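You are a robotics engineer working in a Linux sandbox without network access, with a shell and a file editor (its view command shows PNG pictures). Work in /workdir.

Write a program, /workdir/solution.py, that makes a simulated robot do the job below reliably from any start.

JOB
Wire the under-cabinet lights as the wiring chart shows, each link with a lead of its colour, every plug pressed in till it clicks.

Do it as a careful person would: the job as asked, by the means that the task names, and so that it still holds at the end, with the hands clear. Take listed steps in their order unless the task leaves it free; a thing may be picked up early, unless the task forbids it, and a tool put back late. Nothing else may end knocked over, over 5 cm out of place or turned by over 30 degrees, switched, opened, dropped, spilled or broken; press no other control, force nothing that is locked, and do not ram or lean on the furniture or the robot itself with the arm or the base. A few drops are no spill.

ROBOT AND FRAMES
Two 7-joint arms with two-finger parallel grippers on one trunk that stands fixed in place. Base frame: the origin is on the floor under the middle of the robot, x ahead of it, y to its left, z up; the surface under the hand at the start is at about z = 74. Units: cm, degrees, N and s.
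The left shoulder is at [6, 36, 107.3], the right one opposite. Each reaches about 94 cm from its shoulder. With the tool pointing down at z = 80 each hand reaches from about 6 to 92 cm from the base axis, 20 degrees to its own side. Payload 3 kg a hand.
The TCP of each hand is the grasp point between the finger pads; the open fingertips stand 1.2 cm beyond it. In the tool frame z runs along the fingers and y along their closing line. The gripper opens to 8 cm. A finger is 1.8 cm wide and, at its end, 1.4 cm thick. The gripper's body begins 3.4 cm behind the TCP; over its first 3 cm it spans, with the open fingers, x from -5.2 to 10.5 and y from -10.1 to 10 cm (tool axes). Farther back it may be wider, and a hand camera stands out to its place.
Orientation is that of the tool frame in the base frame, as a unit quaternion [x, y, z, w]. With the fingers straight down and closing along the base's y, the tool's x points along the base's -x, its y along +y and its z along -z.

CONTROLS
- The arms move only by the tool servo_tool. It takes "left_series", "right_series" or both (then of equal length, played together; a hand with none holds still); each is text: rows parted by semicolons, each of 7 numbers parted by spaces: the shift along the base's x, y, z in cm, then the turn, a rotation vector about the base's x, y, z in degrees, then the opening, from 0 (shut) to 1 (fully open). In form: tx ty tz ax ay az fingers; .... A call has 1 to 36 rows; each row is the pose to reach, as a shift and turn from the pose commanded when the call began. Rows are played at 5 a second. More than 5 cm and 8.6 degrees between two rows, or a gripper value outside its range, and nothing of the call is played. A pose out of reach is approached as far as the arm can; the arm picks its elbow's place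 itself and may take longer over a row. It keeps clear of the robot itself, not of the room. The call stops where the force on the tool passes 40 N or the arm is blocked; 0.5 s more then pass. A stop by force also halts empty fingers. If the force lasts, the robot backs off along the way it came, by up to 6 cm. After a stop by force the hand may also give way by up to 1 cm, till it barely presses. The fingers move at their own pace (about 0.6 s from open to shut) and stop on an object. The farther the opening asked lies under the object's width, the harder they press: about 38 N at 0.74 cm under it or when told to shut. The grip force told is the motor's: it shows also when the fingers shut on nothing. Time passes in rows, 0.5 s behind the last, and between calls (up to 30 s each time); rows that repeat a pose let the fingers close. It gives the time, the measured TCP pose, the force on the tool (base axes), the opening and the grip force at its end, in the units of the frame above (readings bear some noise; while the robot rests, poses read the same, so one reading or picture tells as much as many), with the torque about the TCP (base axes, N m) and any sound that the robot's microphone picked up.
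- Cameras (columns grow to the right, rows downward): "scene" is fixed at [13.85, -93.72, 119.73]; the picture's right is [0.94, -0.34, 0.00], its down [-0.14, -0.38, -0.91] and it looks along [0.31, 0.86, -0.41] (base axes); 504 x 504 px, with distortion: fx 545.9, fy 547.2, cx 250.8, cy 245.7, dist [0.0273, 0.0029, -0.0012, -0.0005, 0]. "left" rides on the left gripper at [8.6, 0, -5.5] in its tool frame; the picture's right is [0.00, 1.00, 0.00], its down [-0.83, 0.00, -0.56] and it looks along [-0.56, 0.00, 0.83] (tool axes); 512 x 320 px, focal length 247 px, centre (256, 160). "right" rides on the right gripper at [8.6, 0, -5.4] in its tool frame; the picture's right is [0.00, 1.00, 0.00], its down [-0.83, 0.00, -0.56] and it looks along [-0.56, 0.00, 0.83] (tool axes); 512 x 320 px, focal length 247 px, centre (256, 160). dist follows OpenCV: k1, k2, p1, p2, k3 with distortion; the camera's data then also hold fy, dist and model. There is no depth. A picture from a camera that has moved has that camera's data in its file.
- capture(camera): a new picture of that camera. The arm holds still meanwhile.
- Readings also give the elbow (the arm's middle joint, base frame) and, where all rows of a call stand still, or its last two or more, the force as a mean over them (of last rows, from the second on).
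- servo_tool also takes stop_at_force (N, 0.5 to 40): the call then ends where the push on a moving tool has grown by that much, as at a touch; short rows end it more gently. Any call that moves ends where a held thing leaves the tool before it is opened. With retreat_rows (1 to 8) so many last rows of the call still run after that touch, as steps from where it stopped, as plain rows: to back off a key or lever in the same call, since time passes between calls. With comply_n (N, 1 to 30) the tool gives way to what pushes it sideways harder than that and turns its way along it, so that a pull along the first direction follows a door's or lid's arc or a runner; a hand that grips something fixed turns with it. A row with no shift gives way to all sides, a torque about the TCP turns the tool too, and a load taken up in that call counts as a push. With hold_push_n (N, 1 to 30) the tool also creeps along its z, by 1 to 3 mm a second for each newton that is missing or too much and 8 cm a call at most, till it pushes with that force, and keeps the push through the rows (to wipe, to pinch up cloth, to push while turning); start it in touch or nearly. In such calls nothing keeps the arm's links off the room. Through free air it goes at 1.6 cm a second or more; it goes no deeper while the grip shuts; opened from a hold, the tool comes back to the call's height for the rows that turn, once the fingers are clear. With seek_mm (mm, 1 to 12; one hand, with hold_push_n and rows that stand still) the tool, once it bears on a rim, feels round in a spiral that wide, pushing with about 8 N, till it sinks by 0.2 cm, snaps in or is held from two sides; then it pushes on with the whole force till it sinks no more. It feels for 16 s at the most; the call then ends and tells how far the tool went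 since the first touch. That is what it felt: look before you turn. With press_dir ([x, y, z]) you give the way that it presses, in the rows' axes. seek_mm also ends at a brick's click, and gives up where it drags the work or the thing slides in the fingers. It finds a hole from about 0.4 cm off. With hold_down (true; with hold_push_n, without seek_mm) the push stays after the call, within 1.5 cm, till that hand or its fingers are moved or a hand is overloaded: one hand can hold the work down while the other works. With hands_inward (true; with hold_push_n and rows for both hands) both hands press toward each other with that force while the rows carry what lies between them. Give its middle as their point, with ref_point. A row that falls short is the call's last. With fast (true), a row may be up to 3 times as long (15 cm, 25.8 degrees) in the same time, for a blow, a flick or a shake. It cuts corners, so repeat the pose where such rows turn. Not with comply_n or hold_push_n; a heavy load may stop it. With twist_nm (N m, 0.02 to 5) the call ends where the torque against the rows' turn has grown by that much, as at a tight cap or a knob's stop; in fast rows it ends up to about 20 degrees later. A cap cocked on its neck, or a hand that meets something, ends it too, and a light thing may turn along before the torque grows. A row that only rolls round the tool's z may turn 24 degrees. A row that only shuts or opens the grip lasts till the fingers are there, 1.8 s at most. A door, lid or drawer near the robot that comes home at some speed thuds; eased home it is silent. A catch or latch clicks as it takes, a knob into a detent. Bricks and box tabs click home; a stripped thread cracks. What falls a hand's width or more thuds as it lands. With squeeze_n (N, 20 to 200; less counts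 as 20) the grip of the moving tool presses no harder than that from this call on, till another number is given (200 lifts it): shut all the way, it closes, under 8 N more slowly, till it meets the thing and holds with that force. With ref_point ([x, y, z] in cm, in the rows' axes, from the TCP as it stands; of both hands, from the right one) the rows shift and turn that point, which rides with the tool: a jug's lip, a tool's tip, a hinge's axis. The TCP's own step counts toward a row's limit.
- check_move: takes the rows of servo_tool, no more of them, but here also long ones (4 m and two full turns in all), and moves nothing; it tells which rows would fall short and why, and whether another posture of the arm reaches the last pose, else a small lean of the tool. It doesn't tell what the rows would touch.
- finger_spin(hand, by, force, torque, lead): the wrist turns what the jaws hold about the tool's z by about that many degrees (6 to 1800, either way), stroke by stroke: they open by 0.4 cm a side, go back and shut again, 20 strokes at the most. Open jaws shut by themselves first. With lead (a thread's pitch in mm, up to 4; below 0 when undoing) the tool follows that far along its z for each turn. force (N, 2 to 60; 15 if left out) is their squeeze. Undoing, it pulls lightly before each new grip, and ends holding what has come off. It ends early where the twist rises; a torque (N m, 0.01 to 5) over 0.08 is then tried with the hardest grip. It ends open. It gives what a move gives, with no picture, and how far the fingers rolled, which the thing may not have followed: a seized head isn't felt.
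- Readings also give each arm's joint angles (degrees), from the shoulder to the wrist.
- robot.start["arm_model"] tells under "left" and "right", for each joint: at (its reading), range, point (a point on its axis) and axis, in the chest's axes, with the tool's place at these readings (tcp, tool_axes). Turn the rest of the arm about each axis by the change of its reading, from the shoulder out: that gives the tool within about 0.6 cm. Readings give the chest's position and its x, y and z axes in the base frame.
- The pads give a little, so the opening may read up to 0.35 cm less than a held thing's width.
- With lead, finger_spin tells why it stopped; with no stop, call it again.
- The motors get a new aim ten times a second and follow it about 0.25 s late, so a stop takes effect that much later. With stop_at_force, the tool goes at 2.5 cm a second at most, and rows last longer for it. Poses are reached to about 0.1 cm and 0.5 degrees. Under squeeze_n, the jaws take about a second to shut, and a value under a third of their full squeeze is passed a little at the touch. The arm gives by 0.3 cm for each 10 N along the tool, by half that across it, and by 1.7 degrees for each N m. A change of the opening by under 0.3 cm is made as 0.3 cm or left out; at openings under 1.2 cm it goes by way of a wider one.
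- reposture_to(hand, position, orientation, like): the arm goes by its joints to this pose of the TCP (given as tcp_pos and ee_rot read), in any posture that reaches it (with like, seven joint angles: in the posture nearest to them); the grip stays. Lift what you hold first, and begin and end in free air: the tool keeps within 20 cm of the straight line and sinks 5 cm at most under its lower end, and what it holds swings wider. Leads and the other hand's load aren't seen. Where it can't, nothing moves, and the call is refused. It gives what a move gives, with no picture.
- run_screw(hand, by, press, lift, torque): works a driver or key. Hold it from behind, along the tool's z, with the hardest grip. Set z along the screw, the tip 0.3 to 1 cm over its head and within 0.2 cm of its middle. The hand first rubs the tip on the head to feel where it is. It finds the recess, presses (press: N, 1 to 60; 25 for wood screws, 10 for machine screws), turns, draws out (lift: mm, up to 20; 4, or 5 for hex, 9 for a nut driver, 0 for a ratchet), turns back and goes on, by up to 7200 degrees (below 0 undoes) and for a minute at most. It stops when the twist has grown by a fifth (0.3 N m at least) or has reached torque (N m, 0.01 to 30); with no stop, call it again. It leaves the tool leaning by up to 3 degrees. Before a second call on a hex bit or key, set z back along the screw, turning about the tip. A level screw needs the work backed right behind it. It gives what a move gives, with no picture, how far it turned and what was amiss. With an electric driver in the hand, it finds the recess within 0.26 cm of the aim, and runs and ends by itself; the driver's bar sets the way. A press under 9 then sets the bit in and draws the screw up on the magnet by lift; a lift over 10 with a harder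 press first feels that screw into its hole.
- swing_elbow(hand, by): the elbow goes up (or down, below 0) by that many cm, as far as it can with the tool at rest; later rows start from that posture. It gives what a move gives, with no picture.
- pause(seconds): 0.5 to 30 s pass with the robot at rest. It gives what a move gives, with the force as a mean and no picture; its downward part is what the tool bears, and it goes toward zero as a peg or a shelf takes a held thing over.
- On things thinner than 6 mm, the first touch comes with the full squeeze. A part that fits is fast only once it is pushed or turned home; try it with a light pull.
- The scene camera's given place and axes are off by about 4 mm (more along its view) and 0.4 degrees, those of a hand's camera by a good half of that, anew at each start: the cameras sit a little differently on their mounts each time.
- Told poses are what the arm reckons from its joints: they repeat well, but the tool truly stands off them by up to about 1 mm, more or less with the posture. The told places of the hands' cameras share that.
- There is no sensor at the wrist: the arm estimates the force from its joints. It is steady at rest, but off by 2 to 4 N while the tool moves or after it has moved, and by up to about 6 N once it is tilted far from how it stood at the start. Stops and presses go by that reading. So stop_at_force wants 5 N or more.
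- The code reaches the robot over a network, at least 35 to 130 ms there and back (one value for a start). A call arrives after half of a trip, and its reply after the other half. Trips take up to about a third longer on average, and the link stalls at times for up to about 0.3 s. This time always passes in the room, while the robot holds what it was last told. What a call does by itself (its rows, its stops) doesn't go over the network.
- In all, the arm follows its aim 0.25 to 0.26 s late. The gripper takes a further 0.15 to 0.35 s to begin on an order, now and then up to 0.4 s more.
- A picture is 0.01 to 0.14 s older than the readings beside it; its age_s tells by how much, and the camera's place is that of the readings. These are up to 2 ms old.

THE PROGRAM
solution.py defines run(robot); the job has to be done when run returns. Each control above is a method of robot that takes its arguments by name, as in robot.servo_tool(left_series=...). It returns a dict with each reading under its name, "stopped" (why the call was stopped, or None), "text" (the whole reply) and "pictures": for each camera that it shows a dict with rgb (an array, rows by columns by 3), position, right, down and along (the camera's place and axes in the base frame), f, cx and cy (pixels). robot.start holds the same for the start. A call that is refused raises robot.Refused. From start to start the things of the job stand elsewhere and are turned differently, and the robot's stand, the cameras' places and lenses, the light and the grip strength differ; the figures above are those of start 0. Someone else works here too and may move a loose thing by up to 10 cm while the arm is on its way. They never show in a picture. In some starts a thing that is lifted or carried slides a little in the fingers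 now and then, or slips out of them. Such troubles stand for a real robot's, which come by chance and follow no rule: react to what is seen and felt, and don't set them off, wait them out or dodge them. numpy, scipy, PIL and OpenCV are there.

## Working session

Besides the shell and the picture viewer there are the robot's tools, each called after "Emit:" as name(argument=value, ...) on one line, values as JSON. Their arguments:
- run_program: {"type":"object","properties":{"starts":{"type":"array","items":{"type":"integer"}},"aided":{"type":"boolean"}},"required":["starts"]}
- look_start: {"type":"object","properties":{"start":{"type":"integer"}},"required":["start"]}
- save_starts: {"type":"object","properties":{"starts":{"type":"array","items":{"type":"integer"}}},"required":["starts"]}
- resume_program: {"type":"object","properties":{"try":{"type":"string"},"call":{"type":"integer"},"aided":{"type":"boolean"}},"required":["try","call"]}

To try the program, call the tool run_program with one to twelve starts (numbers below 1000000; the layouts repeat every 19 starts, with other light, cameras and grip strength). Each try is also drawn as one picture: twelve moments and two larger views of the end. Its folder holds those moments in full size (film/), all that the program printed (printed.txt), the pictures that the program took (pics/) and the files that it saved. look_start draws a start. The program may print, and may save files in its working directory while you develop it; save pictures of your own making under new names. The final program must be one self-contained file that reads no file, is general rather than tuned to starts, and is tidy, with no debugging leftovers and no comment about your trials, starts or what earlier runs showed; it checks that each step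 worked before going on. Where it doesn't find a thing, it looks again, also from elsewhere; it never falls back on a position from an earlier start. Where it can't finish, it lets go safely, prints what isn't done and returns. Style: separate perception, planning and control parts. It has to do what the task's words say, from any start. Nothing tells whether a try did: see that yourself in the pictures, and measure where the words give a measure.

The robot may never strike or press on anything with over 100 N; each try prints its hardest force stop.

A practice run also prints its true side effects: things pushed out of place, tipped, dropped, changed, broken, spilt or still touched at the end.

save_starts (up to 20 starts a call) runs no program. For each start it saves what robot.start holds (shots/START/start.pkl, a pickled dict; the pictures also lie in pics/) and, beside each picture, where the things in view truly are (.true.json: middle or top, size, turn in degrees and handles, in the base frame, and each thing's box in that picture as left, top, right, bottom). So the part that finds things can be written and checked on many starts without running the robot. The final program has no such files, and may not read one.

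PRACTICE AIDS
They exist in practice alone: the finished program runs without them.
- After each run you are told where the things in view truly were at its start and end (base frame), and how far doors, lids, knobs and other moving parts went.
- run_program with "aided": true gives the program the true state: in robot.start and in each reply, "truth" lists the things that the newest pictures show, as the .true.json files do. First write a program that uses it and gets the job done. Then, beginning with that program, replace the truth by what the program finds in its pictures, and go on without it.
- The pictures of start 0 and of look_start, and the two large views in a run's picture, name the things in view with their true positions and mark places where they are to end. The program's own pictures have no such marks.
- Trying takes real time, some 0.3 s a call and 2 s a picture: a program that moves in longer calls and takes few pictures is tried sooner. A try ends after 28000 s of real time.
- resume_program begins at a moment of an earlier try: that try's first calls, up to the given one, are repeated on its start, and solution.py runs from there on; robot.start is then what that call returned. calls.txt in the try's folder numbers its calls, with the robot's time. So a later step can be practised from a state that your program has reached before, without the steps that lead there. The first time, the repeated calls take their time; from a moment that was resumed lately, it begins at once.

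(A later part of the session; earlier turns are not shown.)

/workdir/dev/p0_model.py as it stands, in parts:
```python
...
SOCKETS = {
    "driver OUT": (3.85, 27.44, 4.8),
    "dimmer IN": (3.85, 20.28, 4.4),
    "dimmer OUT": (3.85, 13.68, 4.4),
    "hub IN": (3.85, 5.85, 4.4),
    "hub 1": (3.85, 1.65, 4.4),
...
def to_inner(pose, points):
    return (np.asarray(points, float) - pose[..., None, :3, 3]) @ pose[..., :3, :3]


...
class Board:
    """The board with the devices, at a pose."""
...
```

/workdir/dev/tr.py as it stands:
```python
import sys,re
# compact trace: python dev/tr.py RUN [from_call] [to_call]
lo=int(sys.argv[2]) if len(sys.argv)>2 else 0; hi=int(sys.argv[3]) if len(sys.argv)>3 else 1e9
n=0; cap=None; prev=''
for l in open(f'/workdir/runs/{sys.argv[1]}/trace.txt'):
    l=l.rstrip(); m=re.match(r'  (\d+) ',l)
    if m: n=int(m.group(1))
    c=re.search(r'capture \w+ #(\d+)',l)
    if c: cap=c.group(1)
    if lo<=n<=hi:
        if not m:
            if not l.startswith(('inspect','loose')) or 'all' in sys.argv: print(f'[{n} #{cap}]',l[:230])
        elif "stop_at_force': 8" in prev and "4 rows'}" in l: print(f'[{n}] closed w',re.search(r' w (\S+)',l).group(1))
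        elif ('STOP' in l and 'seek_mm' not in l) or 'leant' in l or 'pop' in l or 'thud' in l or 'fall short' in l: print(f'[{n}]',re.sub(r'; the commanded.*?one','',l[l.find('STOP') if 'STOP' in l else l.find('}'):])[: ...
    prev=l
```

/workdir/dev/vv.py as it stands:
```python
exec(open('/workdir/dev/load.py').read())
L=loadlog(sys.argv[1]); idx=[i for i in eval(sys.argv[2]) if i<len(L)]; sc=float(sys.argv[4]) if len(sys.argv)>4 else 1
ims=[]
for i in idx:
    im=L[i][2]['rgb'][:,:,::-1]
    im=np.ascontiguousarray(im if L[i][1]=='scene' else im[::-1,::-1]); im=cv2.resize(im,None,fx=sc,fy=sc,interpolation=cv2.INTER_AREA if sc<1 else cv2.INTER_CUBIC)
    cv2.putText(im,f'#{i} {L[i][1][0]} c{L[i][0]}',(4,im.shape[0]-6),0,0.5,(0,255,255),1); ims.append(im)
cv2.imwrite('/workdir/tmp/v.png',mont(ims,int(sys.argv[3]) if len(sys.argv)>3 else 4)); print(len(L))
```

```bash
cd /workdir && python dev/tr.py 050_start150 150 420 | cut -c1-210 | grep -E "=====|free|SETBACK|closed|transfer" ; python dev/tr.py 050_start105 60 330 | cut -c1-210 | grep -E "=====|free|SETBACK|closed|transfer"
```

```text
[161 #42] free [([-4.3, -6.4, 1.4], [-0.84, 0.03, -0.54], -18, 0.99), ([-3.3, 2.8, 0.7], [0.87, -0.5, 0.05], -5, 0.99), ([-5.0, -1.7, 0.6], [0.92, -0.38, 0.02], 0, 0.99), ([5.4, -3.7, 5.6], [-0.18, 0.91, 0.36],
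[164 #42] transfer left 6.44 slant 34 offset 0.93 droll 90 grasp z [-0.4   0.04 -0.92] end z [-0.43 -0.36 -0.83] 29 goal y [-0.77 -0.64  0.  ] lean 0
[182 #44] ===== ('white', 'hub 2', 'range IN') 0
[192 #48] free [([-3.3, 2.7, 0.7], [0.86, -0.51, 0.05], -13, 0.99), ([-4.9, -1.7, 0.7], [0.93, -0.38, 0.0], -2, 0.97), ([-2.3, -5.9, 1.7], [0.0, -0.85, -0.53], 42, 0.9), ([-0.1, -5.8, 9.9], [-0.73, -0.49, -0.47
[196 #48] transfer right 2.47 slant 42 offset 0.93 droll 180 grasp z [ 0.31 -0.32 -0.9 ] end z [ 0.56  0.   -0.83] 34 goal y [-0. -1.  0.] lean 8
[205 #49] SETBACK the fingers hold no plug
[206 #50] ===== ('white', 'hub 2', 'range IN') 1
[216 #54] free [([-5.0, -1.7, 0.6], [0.92, -0.38, -0.0], 0, 0.97), ([-3.3, 2.8, 0.6], [0.87, -0.49, 0.01], 3, 0.97), ([-1.5, -8.6, 0.9], [-0.21, -0.98, -0.05], -29, 0.94), ([0.9, -5.0, 8.6], [-0.41, -0.45, -0.7
[220 #54] transfer left 1.35 slant 50 offset 0.93 droll 90 grasp z [ 0.69  0.32 -0.64] end z [ 0.66  0.38 -0.64] 64 goal y [-0.87 -0.5   0.  ] lean 0
[254 #61] ===== ('white', 'hub 2', 'range IN') 2
[266 #65] free [([-3.3, 2.8, 0.7], [0.87, -0.49, 0.03], 0, 0.97), ([-4.9, -1.6, 0.7], [0.92, -0.39, 0.01], -2, 0.93), ([-3.4, -7.0, 1.1], [-0.34, -0.94, -0.06], -42, 0.92), ([1.4, -4.1, 8.8], [0.89, 0.28, 0.36]
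[269 #65] transfer left 1.32 slant 50 offset 0.93 droll 90 grasp z [ 0.74  0.2  -0.64] end z [ 0.66  0.38 -0.64] 68 goal y [-0.87 -0.5   0.  ] lean 0
[303 #72] ===== ('white', 'hub 2', 'range IN') 3
[315 #76] free [([-4.9, -1.7, 0.7], [0.93, -0.38, 0.0], -2, 0.95), ([-4.3, -6.5, 0.9], [-0.66, -0.75, -0.05], -38, 0.92), ([-3.3, 2.7, 0.7], [0.87, -0.49, 0.02], 3, 0.91), ([1.0, -4.4, 8.2], [0.97, 0.02, 0.24],
[318 #76] transfer left 1.32 slant 42 offset 0.93 droll 90 grasp z [ 0.65  0.17 -0.74] end z [ 0.33  0.58 -0.74] 63 goal y [-0.5  -0.87  0.  ] lean 0
[352 #83] ===== ('white', 'hub 2', 'range IN') 4
[364 #87] free [([-3.3, 2.7, 0.7], [0.87, -0.5, 0.03], -5, 0.97), ([-5.0, -1.7, 0.7], [0.93, -0.38, 0.0], 0, 0.95), ([-1.0, -9.9, 1.0], [-0.02, -1.0, -0.02], 45, 0.95), ([0.9, -6.0, 9.3], [-0.79, -0.61, -0.02],
[367 #87] transfer left 1.32 slant 50 offset 0.93 droll 90 grasp z [ 0.54  0.54 -0.64] end z [ 0.49  0.59 -0.64] 65 goal y [-0.64 -0.77  0.  ] lean 0
[401 #94] ===== ('white', 'hub 2', 'range IN') 5
[413 #98] free [([-3.3, 2.7, 0.6], [0.86, -0.5, 0.04], -5, 0.97), ([-5.0, -1.7, 0.6], [0.92, -0.4, 0.06], -23, 0.93), ([-1.9, -9.8, 0.9], [-0.27, -0.96, -0.03], -37, 0.89), ([0.9, -5.7, 9.0], [-0.71, -0.65, -0.
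[417 #98] transfer right 3.86 slant 34 offset 0.93 droll 0 grasp z [-0.32  0.46 -0.83] end z [ 0.56  0.   -0.83] 28 goal y [0. 1. 0.] lean 0
[67 #15] free [([-4.0, -12.4, 0.7], [1.0, -0.1, 0.01], 1, 0.95), ([-5.2, -6.1, 1.7], [-0.49, 0.64, -0.6], -29, 0.83), ([-3.6, -7.9, 0.7], [0.99, -0.07, 0.11], 23, 0.74), ([11.3, 11.7, 10.1], [-0.3, 0.93, 0.2], 
[71 #15] transfer right 3.08 slant 42 offset 0.93 droll 180 grasp z [-0.    0.26 -0.97] end z [ 0.56  0.   -0.83] 45 goal y [-0. -1.  0.] lean 8
[80 #16] SETBACK the fingers hold no plug
[81 #17] ===== ('white', 'hub 2', 'range IN') 1
[91 #21] free [([-4.0, -11.9, 0.8], [1.0, -0.08, -0.0], 1, 0.98), ([-6.7, -3.9, 1.2], [-0.8, 0.59, -0.11], 15, 0.97), ([-3.6, -7.3, 0.9], [1.0, -0.04, 0.0], 7, 0.75), ([2.9, -2.1, 8.5], [-0.61, -0.05, 0.79], -1
[95 #21] transfer left 0.8 slant 50 offset 0.93 droll 90 grasp z [ 0.77  0.   -0.64] end z [ 0.77  0.   -0.64] 68 goal y [-1.  0.  0.] lean 0
[131 #28] ===== ('white', 'hub 2', 'range IN') 2
[143 #32] free [([-3.1, 0.6, 0.9], [-0.28, 0.95, -0.12], 2, 0.99), ([-4.1, -12.4, 0.7], [1.0, -0.08, 0.03], 11, 0.99), ([-3.6, -7.9, 0.6], [0.99, -0.1, 0.0], 1, 0.99), ([1.2, -2.6, 12.0], [-0.56, 0.13, 0.82], -
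[146 #32] transfer left 1.77 slant 50 offset 0.93 droll 90 grasp z [ 0.77  0.   -0.64] end z [ 0.75  0.13 -0.64] 69 goal y [-0.98 -0.17  0.  ] lean 0
[182 #39] ===== ('white', 'hub 2', 'range IN') 3
[194 #43] free [([-4.0, -12.4, 0.7], [1.0, -0.09, 0.01], -1, 0.99), ([-6.2, -3.3, 1.0], [-0.74, 0.66, -0.13], 14, 0.99), ([-3.6, -8.0, 0.7], [1.0, -0.1, -0.01], 1, 0.93), ([-8.7, -19.9, 5.8], [0.65, -0.71, -0.2
[198 #43] transfer right 1.63 slant 50 offset 0.93 droll 90 grasp z [ 0.76 -0.07 -0.64] end z [ 0.77  0.   -0.64] 73 goal y [-1.  0.  0.] lean 0
[234 #50] ===== ('white', 'hub 2', 'range IN') 4
[246 #54] free [([-4.0, -12.4, 0.7], [1.0, -0.1, -0.0], 2, 0.99), ([-1.1, -0.4, 1.0], [-0.08, 0.97, -0.21], -3, 0.99), ([-3.6, -7.9, 0.7], [1.0, -0.08, 0.0], 4, 0.98)]
[250 #54] transfer right 1.9 slant 50 offset 0.93 droll 90 grasp z [ 0.74 -0.2  -0.64] end z [ 0.66 -0.38 -0.64] 65 goal y [-0.87  0.5   0.  ] lean 0
[286 #61] ===== ('white', 'hub 2', 'range IN') 5
[298 #65] free [([-4.0, -12.4, 0.6], [1.0, -0.09, 0.01], 2, 0.99), ([-3.5, 6.4, 0.8], [-0.1, 0.99, -0.03], -12, 0.99), ([-3.6, -7.9, 0.7], [1.0, -0.1, 0.0], 4, 0.95)]
[311 #68] free [([-3.4, 6.4, 0.8], [-0.12, 0.99, 0.0], -4, 0.99), ([-3.6, -7.9, 0.7], [0.99, -0.1, -0.01], 0, 0.92), ([-4.0, -12.4, 0.7], [1.0, -0.09, -0.0], -1, 0.92), ([-4.5, -13.5, 10.6], [0.6, -0.0, -0.8], 
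[314 #68] transfer left 2.21 slant 50 offset 0.93 droll 0 grasp z [ 0.54  0.54 -0.64] end z [ 0.75  0.13 -0.64] 50 goal y [-0.17  0.98  0.  ] lean 0
```

```bash
cd /workdir && python dev/vv.py 050_start150 "[45,46,47,49,51,52,53,62,63,64,73,74]" 3 1; cp tmp/v.png tmp/v1.png; python dev/vv.py 050_start105 "[12,13,14,16,18,19,20,29,30,31,41,42]" 3 1; awk '/^  196 /,/^  205 /' runs/050_start150/trace.txt | sed -E 's/ q \[[^]]*\]//' | cut -c1-200
```

```text
194
177
  196 check_move {'right_series': '11 rows'} every row is in reach
transfer right 2.47 slant 42 offset 0.93 droll 180 grasp z [ 0.31 -0.32 -0.9 ] end z [ 0.56  0.   -0.83] 34 goal y [-0. -1.  0.] lean 8
  197 servo_tool {'right_series': '6 rows'} t=433/588 [53.51, -0.59, 84.94] w 7.99 F [1.2, -0.1, 1.1] 
  198 capture right #49
hover [-0.07 -0.07 -0.03] [ 0.03  0.02 -0.03] 0.93 0.97 1.0
truth white barrel plug [57.8, 0.0, 75.6] yaw -26.0 tilt 57 | err [-0.18 -0.01  0.13] mine az -88 tilt 56
  199 servo_tool {'right_series': '4 rows'} t=435/592 [55.95, -0.29, 79.54] w 2.89 F [-1.0, -0.9, 0.2] 
  200 servo_tool {'right_series': '7 rows', 'stop_at_force': 8} t=437/596 [57.1, 0.08, 76.7] w 2.89 F [1.5, -0.2, 0.0] 
    near [58.5, -2.6, 74.8] yaw -28.0 tilt 88 in tool [ 1.72 -1.12  2.92]
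  201 servo_tool {'right_series': '4 rows'} t=439/600 [57.13, 0.15, 76.75] w 0.0 F [0.7, -2.2, 1.2] 
    near [58.4, -2.6, 74.7] yaw -88.0 tilt 87 in tool [ 1.8  -0.96  3.03]
  202 servo_tool {'right_series': '4 rows'} t=441/604 [57.13, 0.14, 76.75] w 2.18 F [0.6, -2.1, 1.0] 
    near [58.4, -2.6, 74.8] yaw -28.0 tilt 88 in tool [ 1.81 -1.    2.94]
  203 servo_tool {'right_series': '5 rows', 'stop_at_force': 12} t=444/610 [54.58, -0.64, 82.13] w 2.18 F [0.2, -1.5, -1.0] 
  204 servo_tool {'right_series': '14 rows', 'stop_at_force': 12} t=452/616 [54.56, -0.6, 101.01] w 2.18 F [0.5, -1.2, -0.5] 
  205 servo_tool {'right_series': '3 rows'} t=453/617 [54.57, -0.67, 105.99] w 2.18 F [0.4, -0.4, -0.1] 
```

View /workdir/tmp/v1.png

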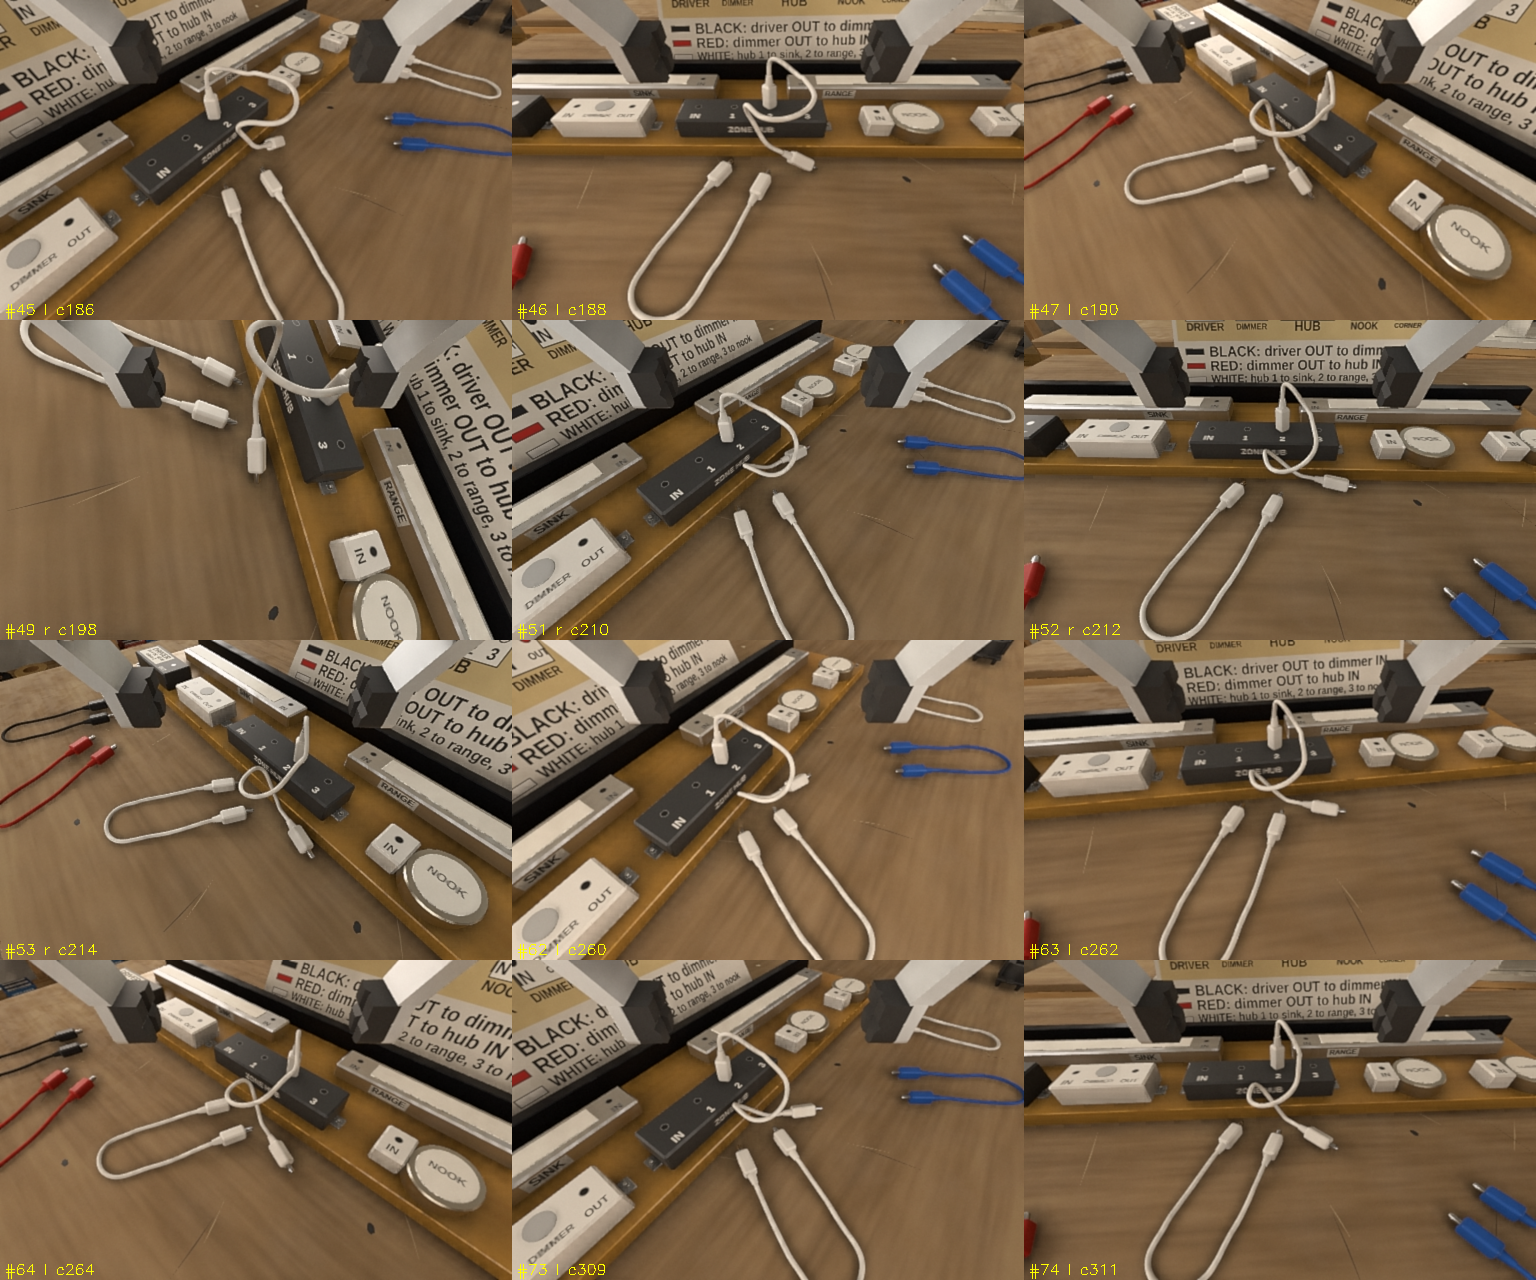

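View /workdir/tmp/v.png

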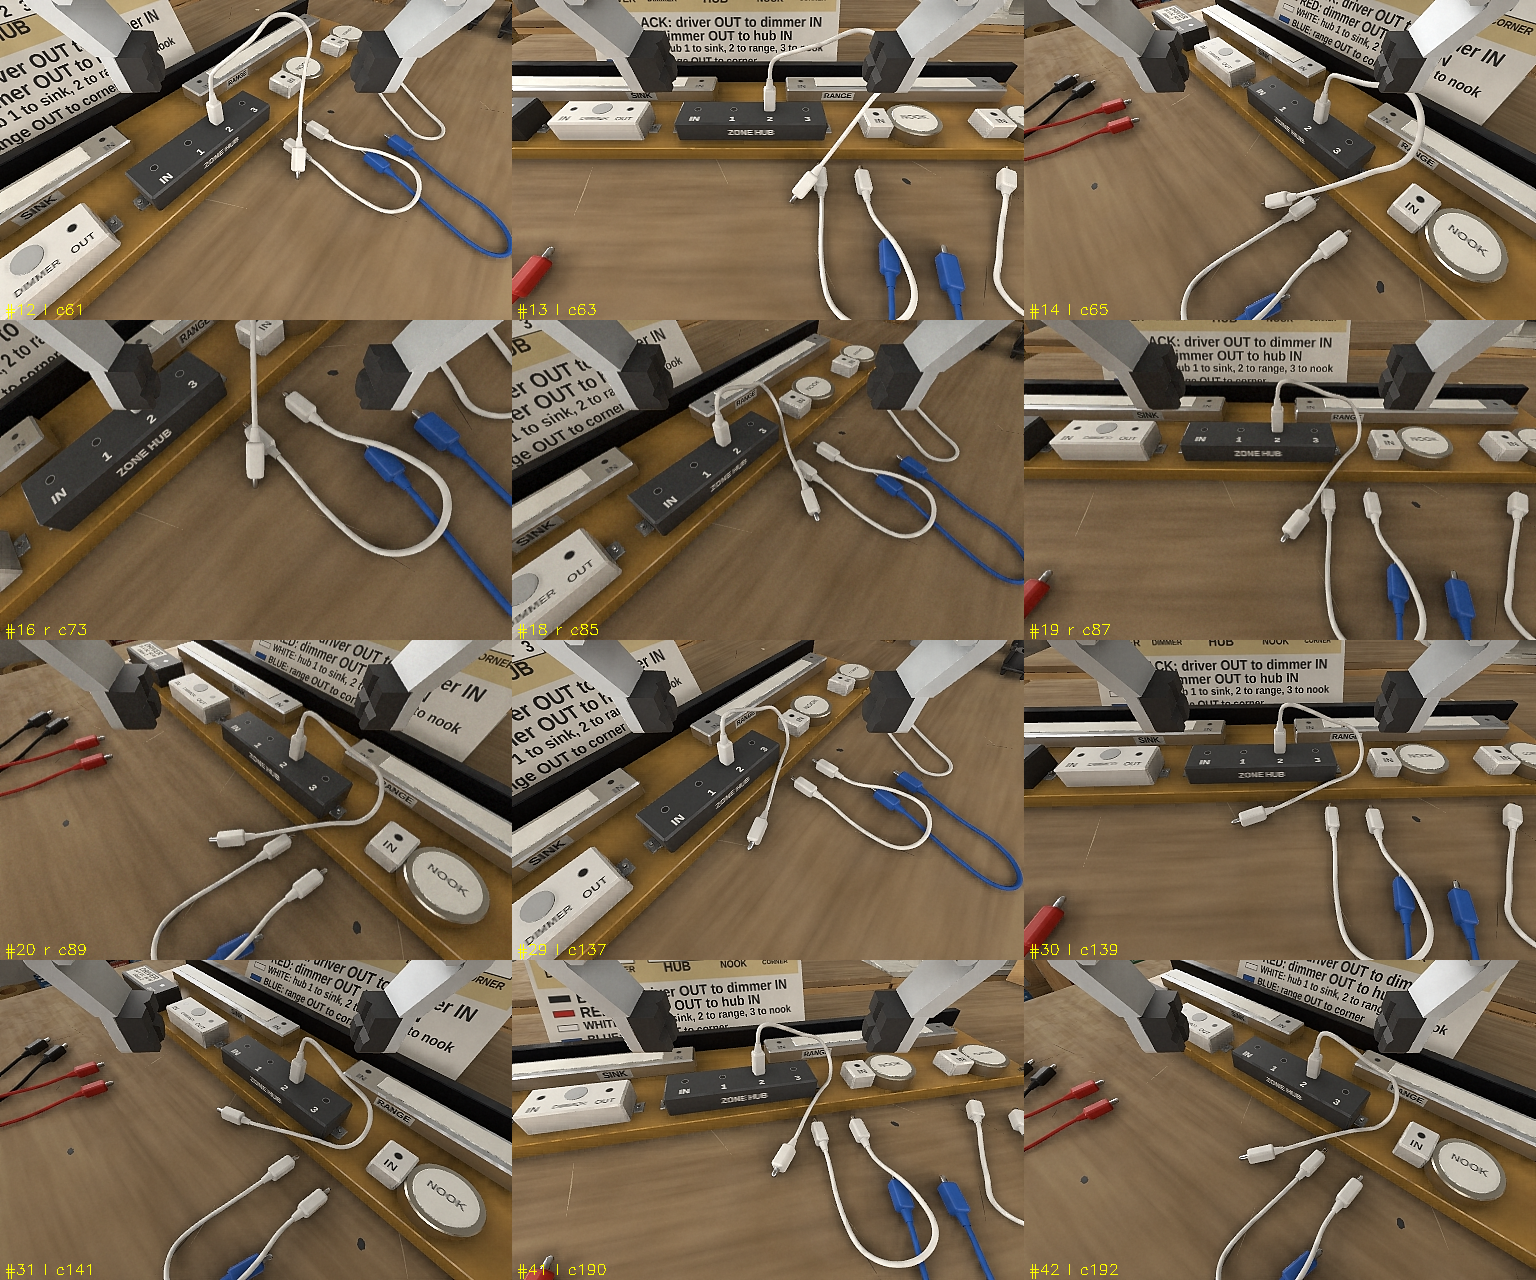

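```bash
cd /workdir && ls shots | head -30; ls shots/0 shots/0/pics; cat dev/load.py; cat dev/rec.py; ls runs | tail -70 | tr '\n' ' '; du -sh runs
```

```text
0
1
10
11
12
13
14
15
16
17
18
2
3
4
5
6
7
8
9
shots/0:
pics
start.pkl

shots/0/pics:
000_left.json
000_left.png
000_left.true.json
000_right.json
000_right.png
000_right.true.json
000_scene.json
000_scene.png
000_scene.true.json
import sys,glob,pickle,json,numpy as np,cv2,time
np.set_printoptions(precision=2,suppress=True,linewidth=200)
for f in sorted(glob.glob('/workdir/dev/p[0-9]_*.py')): exec(compile(open(f).read(),f,'exec'))
def oldview(e,mounts):
    tag,h,p,st=e
    T=make_pose(st[h+'_tcp_pos'],Rotation.from_quat(st[h+'_ee_rot']).as_matrix())
    return View(p,h,T,st[h+'_gripper_width'],mounts[h])
def mont(ims, cols):
    h=max(i.shape[0] for i in ims); w=max(i.shape[1] for i in ims)
    M=np.zeros(((len(ims)+cols-1)//cols*h,cols*w,3),np.uint8)
    for k,i in enumerate(ims): M[(k//cols)*h:(k//cols)*h+i.shape[0],(k%cols)*w:(k%cols)*w+i.shape[1]]=i
    return M
def draw(v,plugs=(),board=None,txt='',sc=1,base=None):
    im=np.ascontiguousarray((v.rgb if base is None else base)[:,:,::-1]).copy()
    if sc!=1: im=cv2.resize(im,None,fx=sc,fy=sc,interpolation=cv2.INTER_CUBIC)
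    P=lambda X: tuple(int(round(c)) for c in (v.project(X)[0]+.5)*sc-.5)
    if board is not None:
        for n in SOCKETS: cv2.circle(im,P(board.socket(n)),1,(0,255,0),-1)
    for p in plugs:
        cv2.line(im,P(p.at(0)),P(p.at(4.8)),(0,200,0),1); cv2.circle(im,P(p.at(0)),2,(255,0,255),-1)
        cv2.circle(im,P(p.at(1)),1,(0,255,255),-1);cv2.circle(im,P(p.at(3.6)),1,(0,255,255),-1)
    im=np.ascontiguousarray(im[::-1,::-1]); cv2.putText(im,txt,(5,im.shape[0]-8),0,0.5,(0,255,255),1); return im
def loadlog(run):
    L=pickle.load(open(f'/workdir/runs/{run}/log.pkl','rb'))
    for e in L:
        if isinstance(e[2]['rgb'],bytes): e[2]['rgb']=cv2.imdecode(np.frombuffer(e[2]['rgb'],'u1'),1)
    return L
# ---- development recorder (never part of the final program)
import pickle as _pk, time as _tm
class Rec:
    def __init__(s,robot):
        s._r=robot; s.start=robot.start; s.Refused=robot.Refused; s.log=[]; s.f=open('trace.txt','w'); s.t0=_tm.time(); s.truth=robot.start.get('truth'); s.n=0; s.st={k:v for k,v in robot.start.items() if k not in('pictures','text','arm_model')}
    def note(s,*a): print(*a,file=s.f,flush=True)
    def __getattr__(s,name):
        fn=getattr(s._r,name)
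        def call(**kw):
            short={k:(('%d rows'%(v.count(';')+1)) if k.endswith('_series') else (np.round(v,1).tolist() if isinstance(v,list) else v)) for k,v in kw.items()}
            try: o=fn(**kw)
            except s.Refused as e:
                s.note('  REFUSED',name,short,e); raise
            s.n+=1; s.st.update({k:v for k,v in o.items() if k not in('pictures','text','truth')})
            h=kw.get('hand') or kw.get('camera') or ('left' if 'left_series' in kw else 'right')
            if o.get('truth'): s.truth=o['truth']
            extra=[l for l in o['text'].split('\n') if l.startswith(('heard','the ')) or name=='check_move']
            if name=='check_move': s.note('  %d'%s.n,name,short,o['text'][:300].replace('\n',' | '))
            elif name=='capture': s.note('  %d'%s.n,name,h,'#%d'%len(s.log))
            else: s.note('  %d'%s.n,name,short,'t=%.0f/%.0f'%(o['time_s'],_tm.time()-s.t0),o.get(h+'_tcp_pos'),'w',o.get(h+'_gripper_width'),'F',o.get(h+'_contact_force'),'q',np.round(o.get(h+'_joint angles',[0])).astype(int).tolist(),'STOP '+o['stopped'] if o.get('stopped') else '',*extra)
            if o.get('truth') and name!='check_move':
                R=Rotation.from_quat(s.st[h+'_ee_rot']).as_matrix() if h!='scene' else None
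                for t in o['truth']:
                    if R is not None and 'plug' in t['name'] and np.linalg.norm(np.array(t['centre'])-s.st[h+'_tcp_pos'])<5:
                        e=(np.array(t['centre'])-s.st[h+'_tcp_pos'])@R; ti,ya=np.radians([t.get('tilt',0),t.get('yaw',0)+90])
                        a=np.array([np.sin(ti)*np.cos(ya),np.sin(ti)*np.sin(ya),-np.cos(ti)])@R
                        s.note('    near',t['centre'],'yaw',t.get('yaw'),'tilt',t.get('tilt'),'in tool',e.round(2))
            if name=='capture':
                p=dict(o['pictures'][kw['camera']]); 
                s.log.append((str(s.n),kw['camera'],p,dict(s.st,truth=o.get('truth'))))
            return o
        return call
    def save(s):
        for e in s.log:
            if not isinstance(e[2]['rgb'],bytes): e[2]['rgb']=cv2.imencode('.png',np.asarray(e[2]['rgb']))[1].tobytes()
        _pk.dump(s.log,open('log.pkl','wb'))
031_start114 031_start119 031_start121 031_start123 031_start124 031_start125 031_start126 031_start127 031_start128 031_start129 031_start130 031_start131 032_start104 033_start104 034_start114 034_start115 034_start116 034_start117 034_start118 034_start120 035_start116 036_start132 036_start133 036_start134 036_start135 036_start136 036_start137 036_start138 036_start139 036_start140 036_start141 036_start142 036_start143 037_start144 037_start145 037_start146 037_start147 037_start148 037_start149 037_start150 037_start151 037_start152 037_start153 037_start154 037_start155 038_start147 038_start148 038_start150 039_start147 040_start150 041_start150 042_start150 043_start147 044_start147 045_start102 045_start105 045_start110 045_start128 045_start147 045_start150 046_start102 047_start102 048_start147 049_start105 050_start100 050_start105 050_start110 050_start119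 050_start147 050_start150 6.0G	runs
```

```bash
cd /workdir && cat > tmp/t70.py <<'E'
# layouts in the board frame, from the traces' first loose lists
import glob,re,numpy as np,cv2
lay={}
for f in sorted(glob.glob('runs/0[2-5]*/trace.txt')):
    st=int(re.search(r'start(\d+)',f)[1]); t=open(f).read()
    b=re.search(r'\nboard \[(.*?)\]',t); l=re.search(r'\nloose (\[.*\])',t)
    if not b or not l: continue
    b=np.array(b[1].split(),float); L=eval(l[1])
    if len(L)==12: lay[st%19]=(st,b,L,f)
import matplotlib
E
python - <<'E'
exec(open('/workdir/dev/load.py').read())
import re
lay={}
for f in sorted(glob.glob('/workdir/runs/0[1-5]*/trace.txt')):
    st=int(re.search(r'start(\d+)',f)[1]); t=open(f).read()
    b=re.search(r'\nboard \[(.*?)\]',t); l=re.search(r'\nloose (\[.*\])',t)
    if not b or not l: continue
    b=np.array(b[1].split(),float); L=eval(l[1])
    if len(L)==12 and len(b)==4: lay[st%19]=(st,b,L,f)
for k in sorted(lay):
    st,b,L,f=lay[k]; B=Board(*b)
    P=sorted([(c[0]if c!='blue' else 'u',*to_inner(B.pose,[[*p,74]])[0,:2].round(0)) for c,p,s in L],key=lambda x:-x[2])
    print(k,f[14:26],b.round(0),' '.join(f'{c}({x:.0f},{y:.0f})' for c,x,y in P))
E
df -h /workdir | tail -1
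```

```text
0 036_start133 [50. -9. 74. -0.] b(-13,34) b(-10,31) r(-12,17) r(-12,12) w(-10,4) w(-13,0) w(-6,-8) w(-6,-12) u(-4,-19) u(-2,-23) w(-7,-34) w(-8,-38)
1 036_start134 [55.  6. 74. -0.] b(-3,32) b(-5,28) r(-6,17) r(-8,12) w(-9,5) w(-6,1) w(-7,-8) w(-7,-13) u(-17,-14) u(-16,-18) w(-10,-29) w(-9,-33)
2 036_start135 [60. -4. 74. -0.] b(-18,33) b(-19,28) r(-11,18) r(-10,14) w(-11,7) w(-12,3) w(-3,1) w(-2,-4) u(-15,-12) u(-16,-16) w(-14,-25) w(-12,-29)
3 036_start136 [65.  1. 74. -0.] b(-16,33) b(-17,29) r(-11,22) r(-12,17) w(-6,10) w(-5,6) w(-7,-8) w(-5,-12) u(-8,-19) u(-6,-23) w(-13,-24) w(-13,-28)
4 036_start137 [65. -4. 74. -0.] b(-5,39) b(-5,35) r(-4,21) r(-5,16) w(-4,12) w(-6,8) w(-5,-6) w(-6,-11) u(-5,-20) u(-7,-25) w(-14,-31) w(-12,-35)
5 050_start119 [55. -4. 74. -0.] b(-12,35) b(-11,31) r(-8,20) r(-6,16) w(-3,9) w(-5,4) w(-10,-2) w(-9,-7) u(-3,-17) u(-3,-22) w(-7,-34) w(-9,-38)
6 036_start139 [50. 11. 74. -0.] b(-15,33) b(-14,29) r(-4,28) r(-3,23) w(-5,14) w(-5,9) w(-3,-1) w(-3,-6) u(-7,-15) u(-9,-19) w(-10,-33) w(-8,-37)
7 045_start102 [60.  6. 74. -0.] b(-13,30) b(-11,26) r(-4,24) r(-4,19) w(-8,6) w(-10,2) w(-4,-2) w(-3,-6) u(-7,-22) u(-9,-26) w(-6,-30) w(-6,-34)
8 036_start141 [50.  6. 74. -0.] b(-10,31) b(-10,27) r(-10,17) r(-10,12) w(-13,8) w(-11,4) w(-7,-2) w(-8,-7) u(-10,-18) u(-8,-22) w(-7,-33) w(-4,-36)
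9 036_start142 [50.  6. 74. -0.] b(-6,38) b(-8,34) r(-10,19) r(-12,15) w(-4,10) w(-4,6) w(-10,-0) w(-9,-4) u(-7,-21) u(-7,-25) w(-17,-31) w(-15,-35)
10 050_start105 [65.  1. 74. -0.] b(-17,31) b(-15,28) r(-13,21) r(-14,16) w(-8,4) w(-6,0) w(-4,-8) w(-4,-12) u(-12,-12) u(-13,-17) w(-4,-27) w(-7,-31)
11 031_start125 [60. 11. 74. -0.] b(-8,38) b(-8,34) r(-2,25) r(-5,21) w(-5,13) w(-4,8) w(-5,-4) w(-5,-8) u(-16,-16) u(-13,-19) w(-5,-33) w(-4,-37)
12 031_start126 [55.  1. 74. -0.] b(-17,31) b(-15,27) r(-11,17) r(-9,13) w(-5,6) w(-3,2) w(-11,-4) w(-9,-8) u(-5,-18) u(-5,-22) w(-4,-30) w(-5,-35)
13 031_start127 [55.  1. 74.  0.] b(-11,37) b(-11,32) r(-15,19) r(-13,15) w(-3,9) w(-3,4) w(-3,-9) w(-4,-13) u(-16,-13) u(-18,-17) w(-15,-24) w(-15,-28)
14 045_start128 [50. -9. 74. -0.] b(-3,36) b(-3,32) r(-16,16) r(-16,11) w(-9,4) w(-9,-1) w(-8,-6) w(-7,-10) u(-4,-19) u(-7,-22) w(-4,-28) w(-3,-32)
15 050_start110 [60.  6. 74. -0.] b(-14,36) b(-14,31) r(-12,23) r(-11,19) w(-6,10) w(-7,5) w(-5,-7) w(-4,-11) u(-4,-18) u(-5,-22) w(-9,-27) w(-12,-31)
16 015_start54/ [60. -4. 74.  0.] b(-13,31) b(-12,27) r(-13,16) w(-7,15) r(-14,11) w(-6,10) w(-5,3) w(-7,-1) u(-16,-15) u(-16,-20) w(-4,-35) w(-4,-39)
17 050_start150 [60.  6. 74. -0.] b(-9,32) b(-11,27) r(-15,22) r(-13,18) w(-11,8) w(-12,4) w(-3,2) w(-5,-1) u(-15,-17) u(-12,-21) w(-8,-32) w(-7,-36)
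18 036_start132 [65.  1. 74. -0.] b(-18,30) b(-17,25) r(-4,24) r(-3,19) w(-11,7) w(-13,3) w(-8,-6) w(-10,-11) u(-5,-17) u(-6,-22) w(-8,-30) w(-10,-34)
/dev/vda        252G  7.6G   74G  10% /
```

```bash
cd /workdir && cat > tmp/t71.py <<'E'
# landings: planned arch direction against where the free plug was found
exec(open('/workdir/dev/load.py').read())
import re
rows=[]
for f in sorted(sum((glob.glob(f'/workdir/runs/{p}*/trace.txt') for p in sys.argv[1:]),[])):
    t=open(f).read(); S=t.split('=====')[1:]
    for a,b in zip(S,S[1:]):
        la=re.match(r' (\(.*?\)) (\d+)',a); lb=re.match(r' (\(.*?\)) (\d+)',b)
        if la[1]!=lb[1] or la[2]!='0' or lb[2]!='0' or '\nfree' in a or 'SETBACK' in a: continue
        link=eval(la[1]); g=re.search(r'\ntransfer (\w+) .*?slant (\S+).*?droll (\d+).*goal y \[(.*?)\]',a)
        fr=re.search(r'\nfree (\[.*)',b); m=re.search(r'mine az (\S+) tilt (\d+)',b)
        if not g or not fr: continue
        y=np.array(g[4].split(),float); F=eval(fr[1]); s=np.array(SOCKETS[link[1]])
        F=[p for p in F if p[1][2]<-0.25 and p[0][2]<3.2 and p[3]>0.75]
        if not F: print(f[14:26],link[1],'none'); continue
        p=F[0]; d=np.array(p[0])-s; ax=np.array(p[1])
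        rows.append((f[14:26],link[1],g[1][0],float(g[2]),np.degrees(np.arctan2(-y[1],-y[0])),d[0],d[1],np.degrees(np.arctan2(-ax[1],-ax[0])),np.degrees(np.arccos(-ax[2])),p[3]))
pickle.dump(rows,open('/workdir/tmp/land.pkl','wb'))
R=np.array([r[3:] for r in rows])
print(len(R))
for b in sorted(set(np.round(R[:,1]/10)*10)):
    Q=R[np.round(R[:,1]/10)*10==b]
    for sgn in (-1,1):
        q=Q[np.sign(Q[:,4])==sgn]
        if len(q): print('bearing',b,'az',sgn,'n',len(q),'dx %.1f±%.1f dy %.1f±%.1f az %.0f±%.0f tilt %.0f±%.0f'%tuple(np.c_[q[:,2:6].mean(0),q[:,2:6].std(0)].ravel()))
E
python tmp/t71.py 02 03 04 05
```

```text
021_start76/ corner IN none
021_start83/ corner IN none
021_start84/ corner IN none
021_start85/ corner IN none
021_start90/ hub 1 none
031_start127 hub 2 none
031_start128 hub 1 none
045_start147 hub 1 none
050_start150 hub 2 none
340
bearing -50.0 az 1 n 2 dx -6.0±0.6 dy 6.0±0.2 az 37±0 tilt 51±2
bearing -40.0 az 1 n 48 dx -6.2±0.4 dy 5.2±1.0 az 42±8 tilt 50±2
bearing -30.0 az 1 n 73 dx -7.1±0.6 dy 4.8±0.9 az 45±6 tilt 50±7
bearing -20.0 az -1 n 32 dx -9.7±0.3 dy -2.2±0.3 az -63±5 tilt 30±4
bearing -20.0 az 1 n 16 dx -7.7±0.9 dy 4.3±0.7 az 46±6 tilt 50±4
bearing -10.0 az 1 n 4 dx -8.3±0.2 dy 4.2±0.0 az 50±2 tilt 49±3
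bearing 0.0 az -1 n 3 dx -9.0±0.1 dy -3.6±0.0 az -56±3 tilt 44±6
bearing 0.0 az 1 n 3 dx -9.2±0.2 dy 4.0±0.4 az 44±5 tilt 39±22
bearing 10.0 az 1 n 1 dx -9.2±0.0 dy 2.9±0.0 az 64±0 tilt 35±0
bearing 20.0 az -1 n 2 dx -7.8±0.0 dy -4.8±0.0 az -46±1 tilt 44±1
bearing 20.0 az 1 n 4 dx -10.2±0.5 dy 0.9±1.7 az 62±5 tilt 50±2
bearing 30.0 az -1 n 76 dx -7.1±0.6 dy -4.6±1.4 az -41±8 tilt 51±3
bearing 40.0 az -1 n 59 dx -6.3±0.5 dy -5.2±0.5 az -40±4 tilt 50±2
bearing 50.0 az -1 n 11 dx -5.5±0.5 dy -5.0±0.7 az -41±10 tilt 45±4
bearing 80.0 az -1 n 2 dx -4.8±0.1 dy -4.9±0.0 az -37±0 tilt 39±1
bearing 90.0 az -1 n 1 dx -5.0±0.0 dy 7.2±0.0 az -9±0 tilt 35±0
bearing 100.0 az -1 n 2 dx -6.2±0.1 dy -3.9±0.1 az -17±2 tilt 58±1
bearing 130.0 az 1 n 1 dx -5.2±0.0 dy 3.6±0.0 az 39±0 tilt 49±0
```

```bash
cd /workdir && cat > tmp/t72.py <<'E'
# second transfer's cost by link and bearing
exec(open('/workdir/dev/load.py').read())
import re,collections
D=collections.defaultdict(list)
for f in sorted(sum((glob.glob(f'/workdir/runs/{p}*/trace.txt') for p in sys.argv[1:]),[])):
    t=open(f).read(); S=t.split('=====')[1:]
    for a,b in zip(S,S[1:]):
        la=re.match(r' (\(.*?\)) (\d+)',a); lb=re.match(r' (\(.*?\)) (\d+)',b)
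        if la[1]!=lb[1] or la[2]!='0' or lb[2]!='0' or '\nfree' in a or 'SETBACK' in a: continue
        link=eval(la[1]); g=re.search(r'\ntransfer (\w+) (\S+) slant (\S+).*?droll (\d+).*goal y \[(.*?)\]',a)
        h=re.search(r'\ntransfer (\w+) (\S+) slant (\S+) offset (\S+)',b); m=re.search(r'mine az (\S+) tilt (\d+)',b)
        if not g: continue
        y=np.array(g[5].split(),float); be=round(np.degrees(np.arctan2(-y[1],-y[0]))/10)*10
        D[link[1],be,(int(m[2])<40) if m else None].append((float(g[2]),float(h[2]) if h and 'RESEAT' not in b else np.nan,'SETBACK' in b or 'RESEAT' in b,g[1][0]+g[3]))
for k in sorted(D,key=str):
    v=D[k]; A=np.array([x[:3] for x in v],float)
    print(k,len(v),'first %.1f second %.1f trouble %d'%(A[:,0].mean(),np.nanmean(A[:,1]) if np.isfinite(A[:,1]).any() else -1,A[:,2].sum()),dict(collections.Counter(x[3] for x in v)))
E
python tmp/t72.py 028 029 03 04 05
```

```text
('corner IN', -10, None) 1 first 2.2 second 1.2 trouble 0 {'r40': 1}
('corner IN', -20, None) 1 first 2.1 second 1.1 trouble 0 {'r40': 1}
('corner IN', -30, False) 2 first 2.1 second 2.2 trouble 0 {'r40': 1, 'r46': 1}
('corner IN', -30, None) 2 first 2.5 second 1.3 trouble 0 {'r40': 2}
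('corner IN', 0, False) 2 first 2.3 second 1.2 trouble 0 {'r40': 1, 'r46': 1}
('corner IN', 10, True) 1 first 2.3 second 1.1 trouble 0 {'r40': 1}
('corner IN', 20, None) 1 first 2.4 second 1.1 trouble 0 {'r40': 1}
('corner IN', 30, False) 23 first 2.2 second 1.7 trouble 0 {'l40': 18, 'l46': 5}
('corner IN', 30, None) 7 first 2.3 second 1.7 trouble 0 {'l46': 1, 'l40': 5, 'r46': 1}
('corner IN', 40, False) 2 first 3.1 second 1.7 trouble 0 {'l40': 2}
('dimmer OUT', -20, None) 1 first 2.5 second 0.7 trouble 0 {'l40': 1}
('dimmer OUT', -20, True) 2 first 3.0 second 0.6 trouble 0 {'l40': 2}
('dimmer OUT', -30, False) 16 first 2.8 second 1.3 trouble 0 {'r40': 14, 'r46': 2}
('dimmer OUT', -30, None) 7 first 3.0 second 1.2 trouble 0 {'r46': 2, 'r40': 5}
('dimmer OUT', -40, False) 2 first 3.0 second 1.1 trouble 0 {'r40': 2}
('dimmer OUT', 20, False) 1 first 2.8 second 0.7 trouble 0 {'l40': 1}
('dimmer OUT', 20, None) 1 first 3.0 second 0.6 trouble 0 {'l40': 1}
('dimmer OUT', 30, False) 2 first 2.8 second 0.7 trouble 0 {'l55': 1, 'l40': 1}
('dimmer OUT', 40, False) 5 first 3.1 second 0.8 trouble 0 {'r-58': 5}
('dimmer OUT', 40, None) 2 first 3.0 second 0.8 trouble 0 {'r-58': 2}
('dimmer OUT', 50, False) 4 first 4.6 second 1.0 trouble 0 {'r-58': 3, 'r-65': 1}
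('dimmer OUT', 50, None) 1 first 4.5 second 1.5 trouble 0 {'r-58': 1}
('driver OUT', -20, False) 2 first 4.2 second 2.0 trouble 0 {'l-58': 2}
('driver OUT', -30, False) 13 first 2.4 second 2.3 trouble 0 {'r40': 8, 'r46': 3, 'l46': 1, 'r55': 1}
('driver OUT', -30, None) 4 first 2.8 second 2.7 trouble 0 {'r40': 3, 'l55': 1}
('driver OUT', -30, True) 1 first 3.9 second 2.6 trouble 0 {'l-58': 1}
('driver OUT', -40, False) 3 first 2.9 second 2.4 trouble 1 {'l46': 1, 'r40': 2}
('driver OUT', -40, None) 1 first 2.6 second 2.4 trouble 0 {'r46': 1}
('driver OUT', 100, False) 1 first 21.3 second 4.5 trouble 0 {'r-65': 1}
('driver OUT', 100, None) 1 first 21.5 second 3.9 trouble 0 {'r-65': 1}
('driver OUT', 20, None) 1 first 4.3 second 1.5 trouble 0 {'r-58': 1}
('driver OUT', 30, None) 1 first 3.7 second 1.8 trouble 0 {'l55': 1}
('driver OUT', 40, False) 6 first 3.9 second 2.8 trouble 0 {'l-65': 4, 'l-58': 2}
('driver OUT', 40, None) 2 first 3.3 second 2.1 trouble 0 {'l-58': 1, 'l46': 1}
('driver OUT', 80, False) 1 first 11.8 second 1.4 trouble 0 {'r-58': 1}
('driver OUT', 90, None) 1 first 15.6 second 3.6 trouble 0 {'r55': 1}
('hub 1', -20, False) 2 first 2.6 second 6.8 trouble 2 {'l40': 2}
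('hub 1', -20, None) 4 first 2.8 second 1.9 trouble 0 {'l40': 4}
('hub 1', -20, True) 10 first 2.7 second 1.7 trouble 0 {'l40': 10}
('hub 1', 30, False) 14 first 2.4 second 3.0 trouble 1 {'l46': 3, 'r40': 3, 'r-58': 3, 'l40': 4, 'l-58': 1}
('hub 1', 30, None) 4 first 2.2 second 2.4 trouble 0 {'l40': 2, 'r40': 1, 'l46': 1}
('hub 1', 40, False) 17 first 2.5 second 2.9 trouble 2 {'r-58': 14, 'l40': 2, 'r40': 1}
('hub 1', 40, None) 4 first 2.7 second 3.0 trouble 0 {'r-58': 4}
('hub 2', -20, False) 9 first 2.3 second 1.9 trouble 2 {'r40': 7, 'l40': 2}
('hub 2', -20, None) 5 first 2.2 second 1.9 trouble 0 {'r40': 2, 'l40': 3}
('hub 2', -20, True) 10 first 2.4 second 1.6 trouble 0 {'l40': 10}
('hub 2', -40, False) 5 first 3.3 second 2.7 trouble 0 {'l-58': 5}
('hub 2', -40, None) 1 first 2.6 second 2.4 trouble 0 {'l-58': 1}
('hub 2', 0, False) 2 first 2.5 second 2.4 trouble 1 {'l40': 2}
('hub 2', 0, None) 1 first 2.5 second 1.7 trouble 0 {'l40': 1}
('hub 2', 20, False) 1 first 3.6 second 1.8 trouble 0 {'r40': 1}
('hub 2', 20, None) 1 first 3.6 second -1.0 trouble 1 {'r40': 1}
('hub 2', 30, False) 9 first 2.4 second 1.9 trouble 0 {'l40': 8, 'l46': 1}
('hub 2', 30, None) 3 first 2.4 second 2.7 trouble 0 {'l40': 2, 'l46': 1}
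('hub 2', 40, False) 8 first 2.8 second 2.5 trouble 0 {'r-58': 4, 'l40': 2, 'l46': 2}
('hub 2', 40, None) 2 first 2.5 second 3.3 trouble 0 {'l40': 1, 'r-58': 1}
('hub 3', -10, False) 1 first 3.4 second 0.7 trouble 0 {'r-58': 1}
('hub 3', -30, False) 6 first 2.5 second 0.9 trouble 0 {'r40': 4, 'r-58': 2}
('hub 3', -30, None) 5 first 2.3 second 0.8 trouble 0 {'r40': 4, 'l-58': 1}
('hub 3', -30, True) 1 first 2.1 second 0.7 trouble 0 {'r40': 1}
('hub 3', -40, False) 20 first 3.0 second 1.0 trouble 0 {'l-58': 14, 'l-65': 2, 'r46': 1, 'r-65': 1, 'l-75': 2}
('hub 3', -40, None) 6 first 3.2 second 1.1 trouble 0 {'l-58': 4, 'l-65': 1, 'l-75': 1}
('hub 3', -50, False) 1 first 5.3 second 0.9 trouble 0 {'r-65': 1}
('hub 3', -50, None) 1 first 5.7 second 0.9 trouble 0 {'r-65': 1}
('hub 3', 0, True) 1 first 3.5 second 0.9 trouble 0 {'r-58': 1}
```

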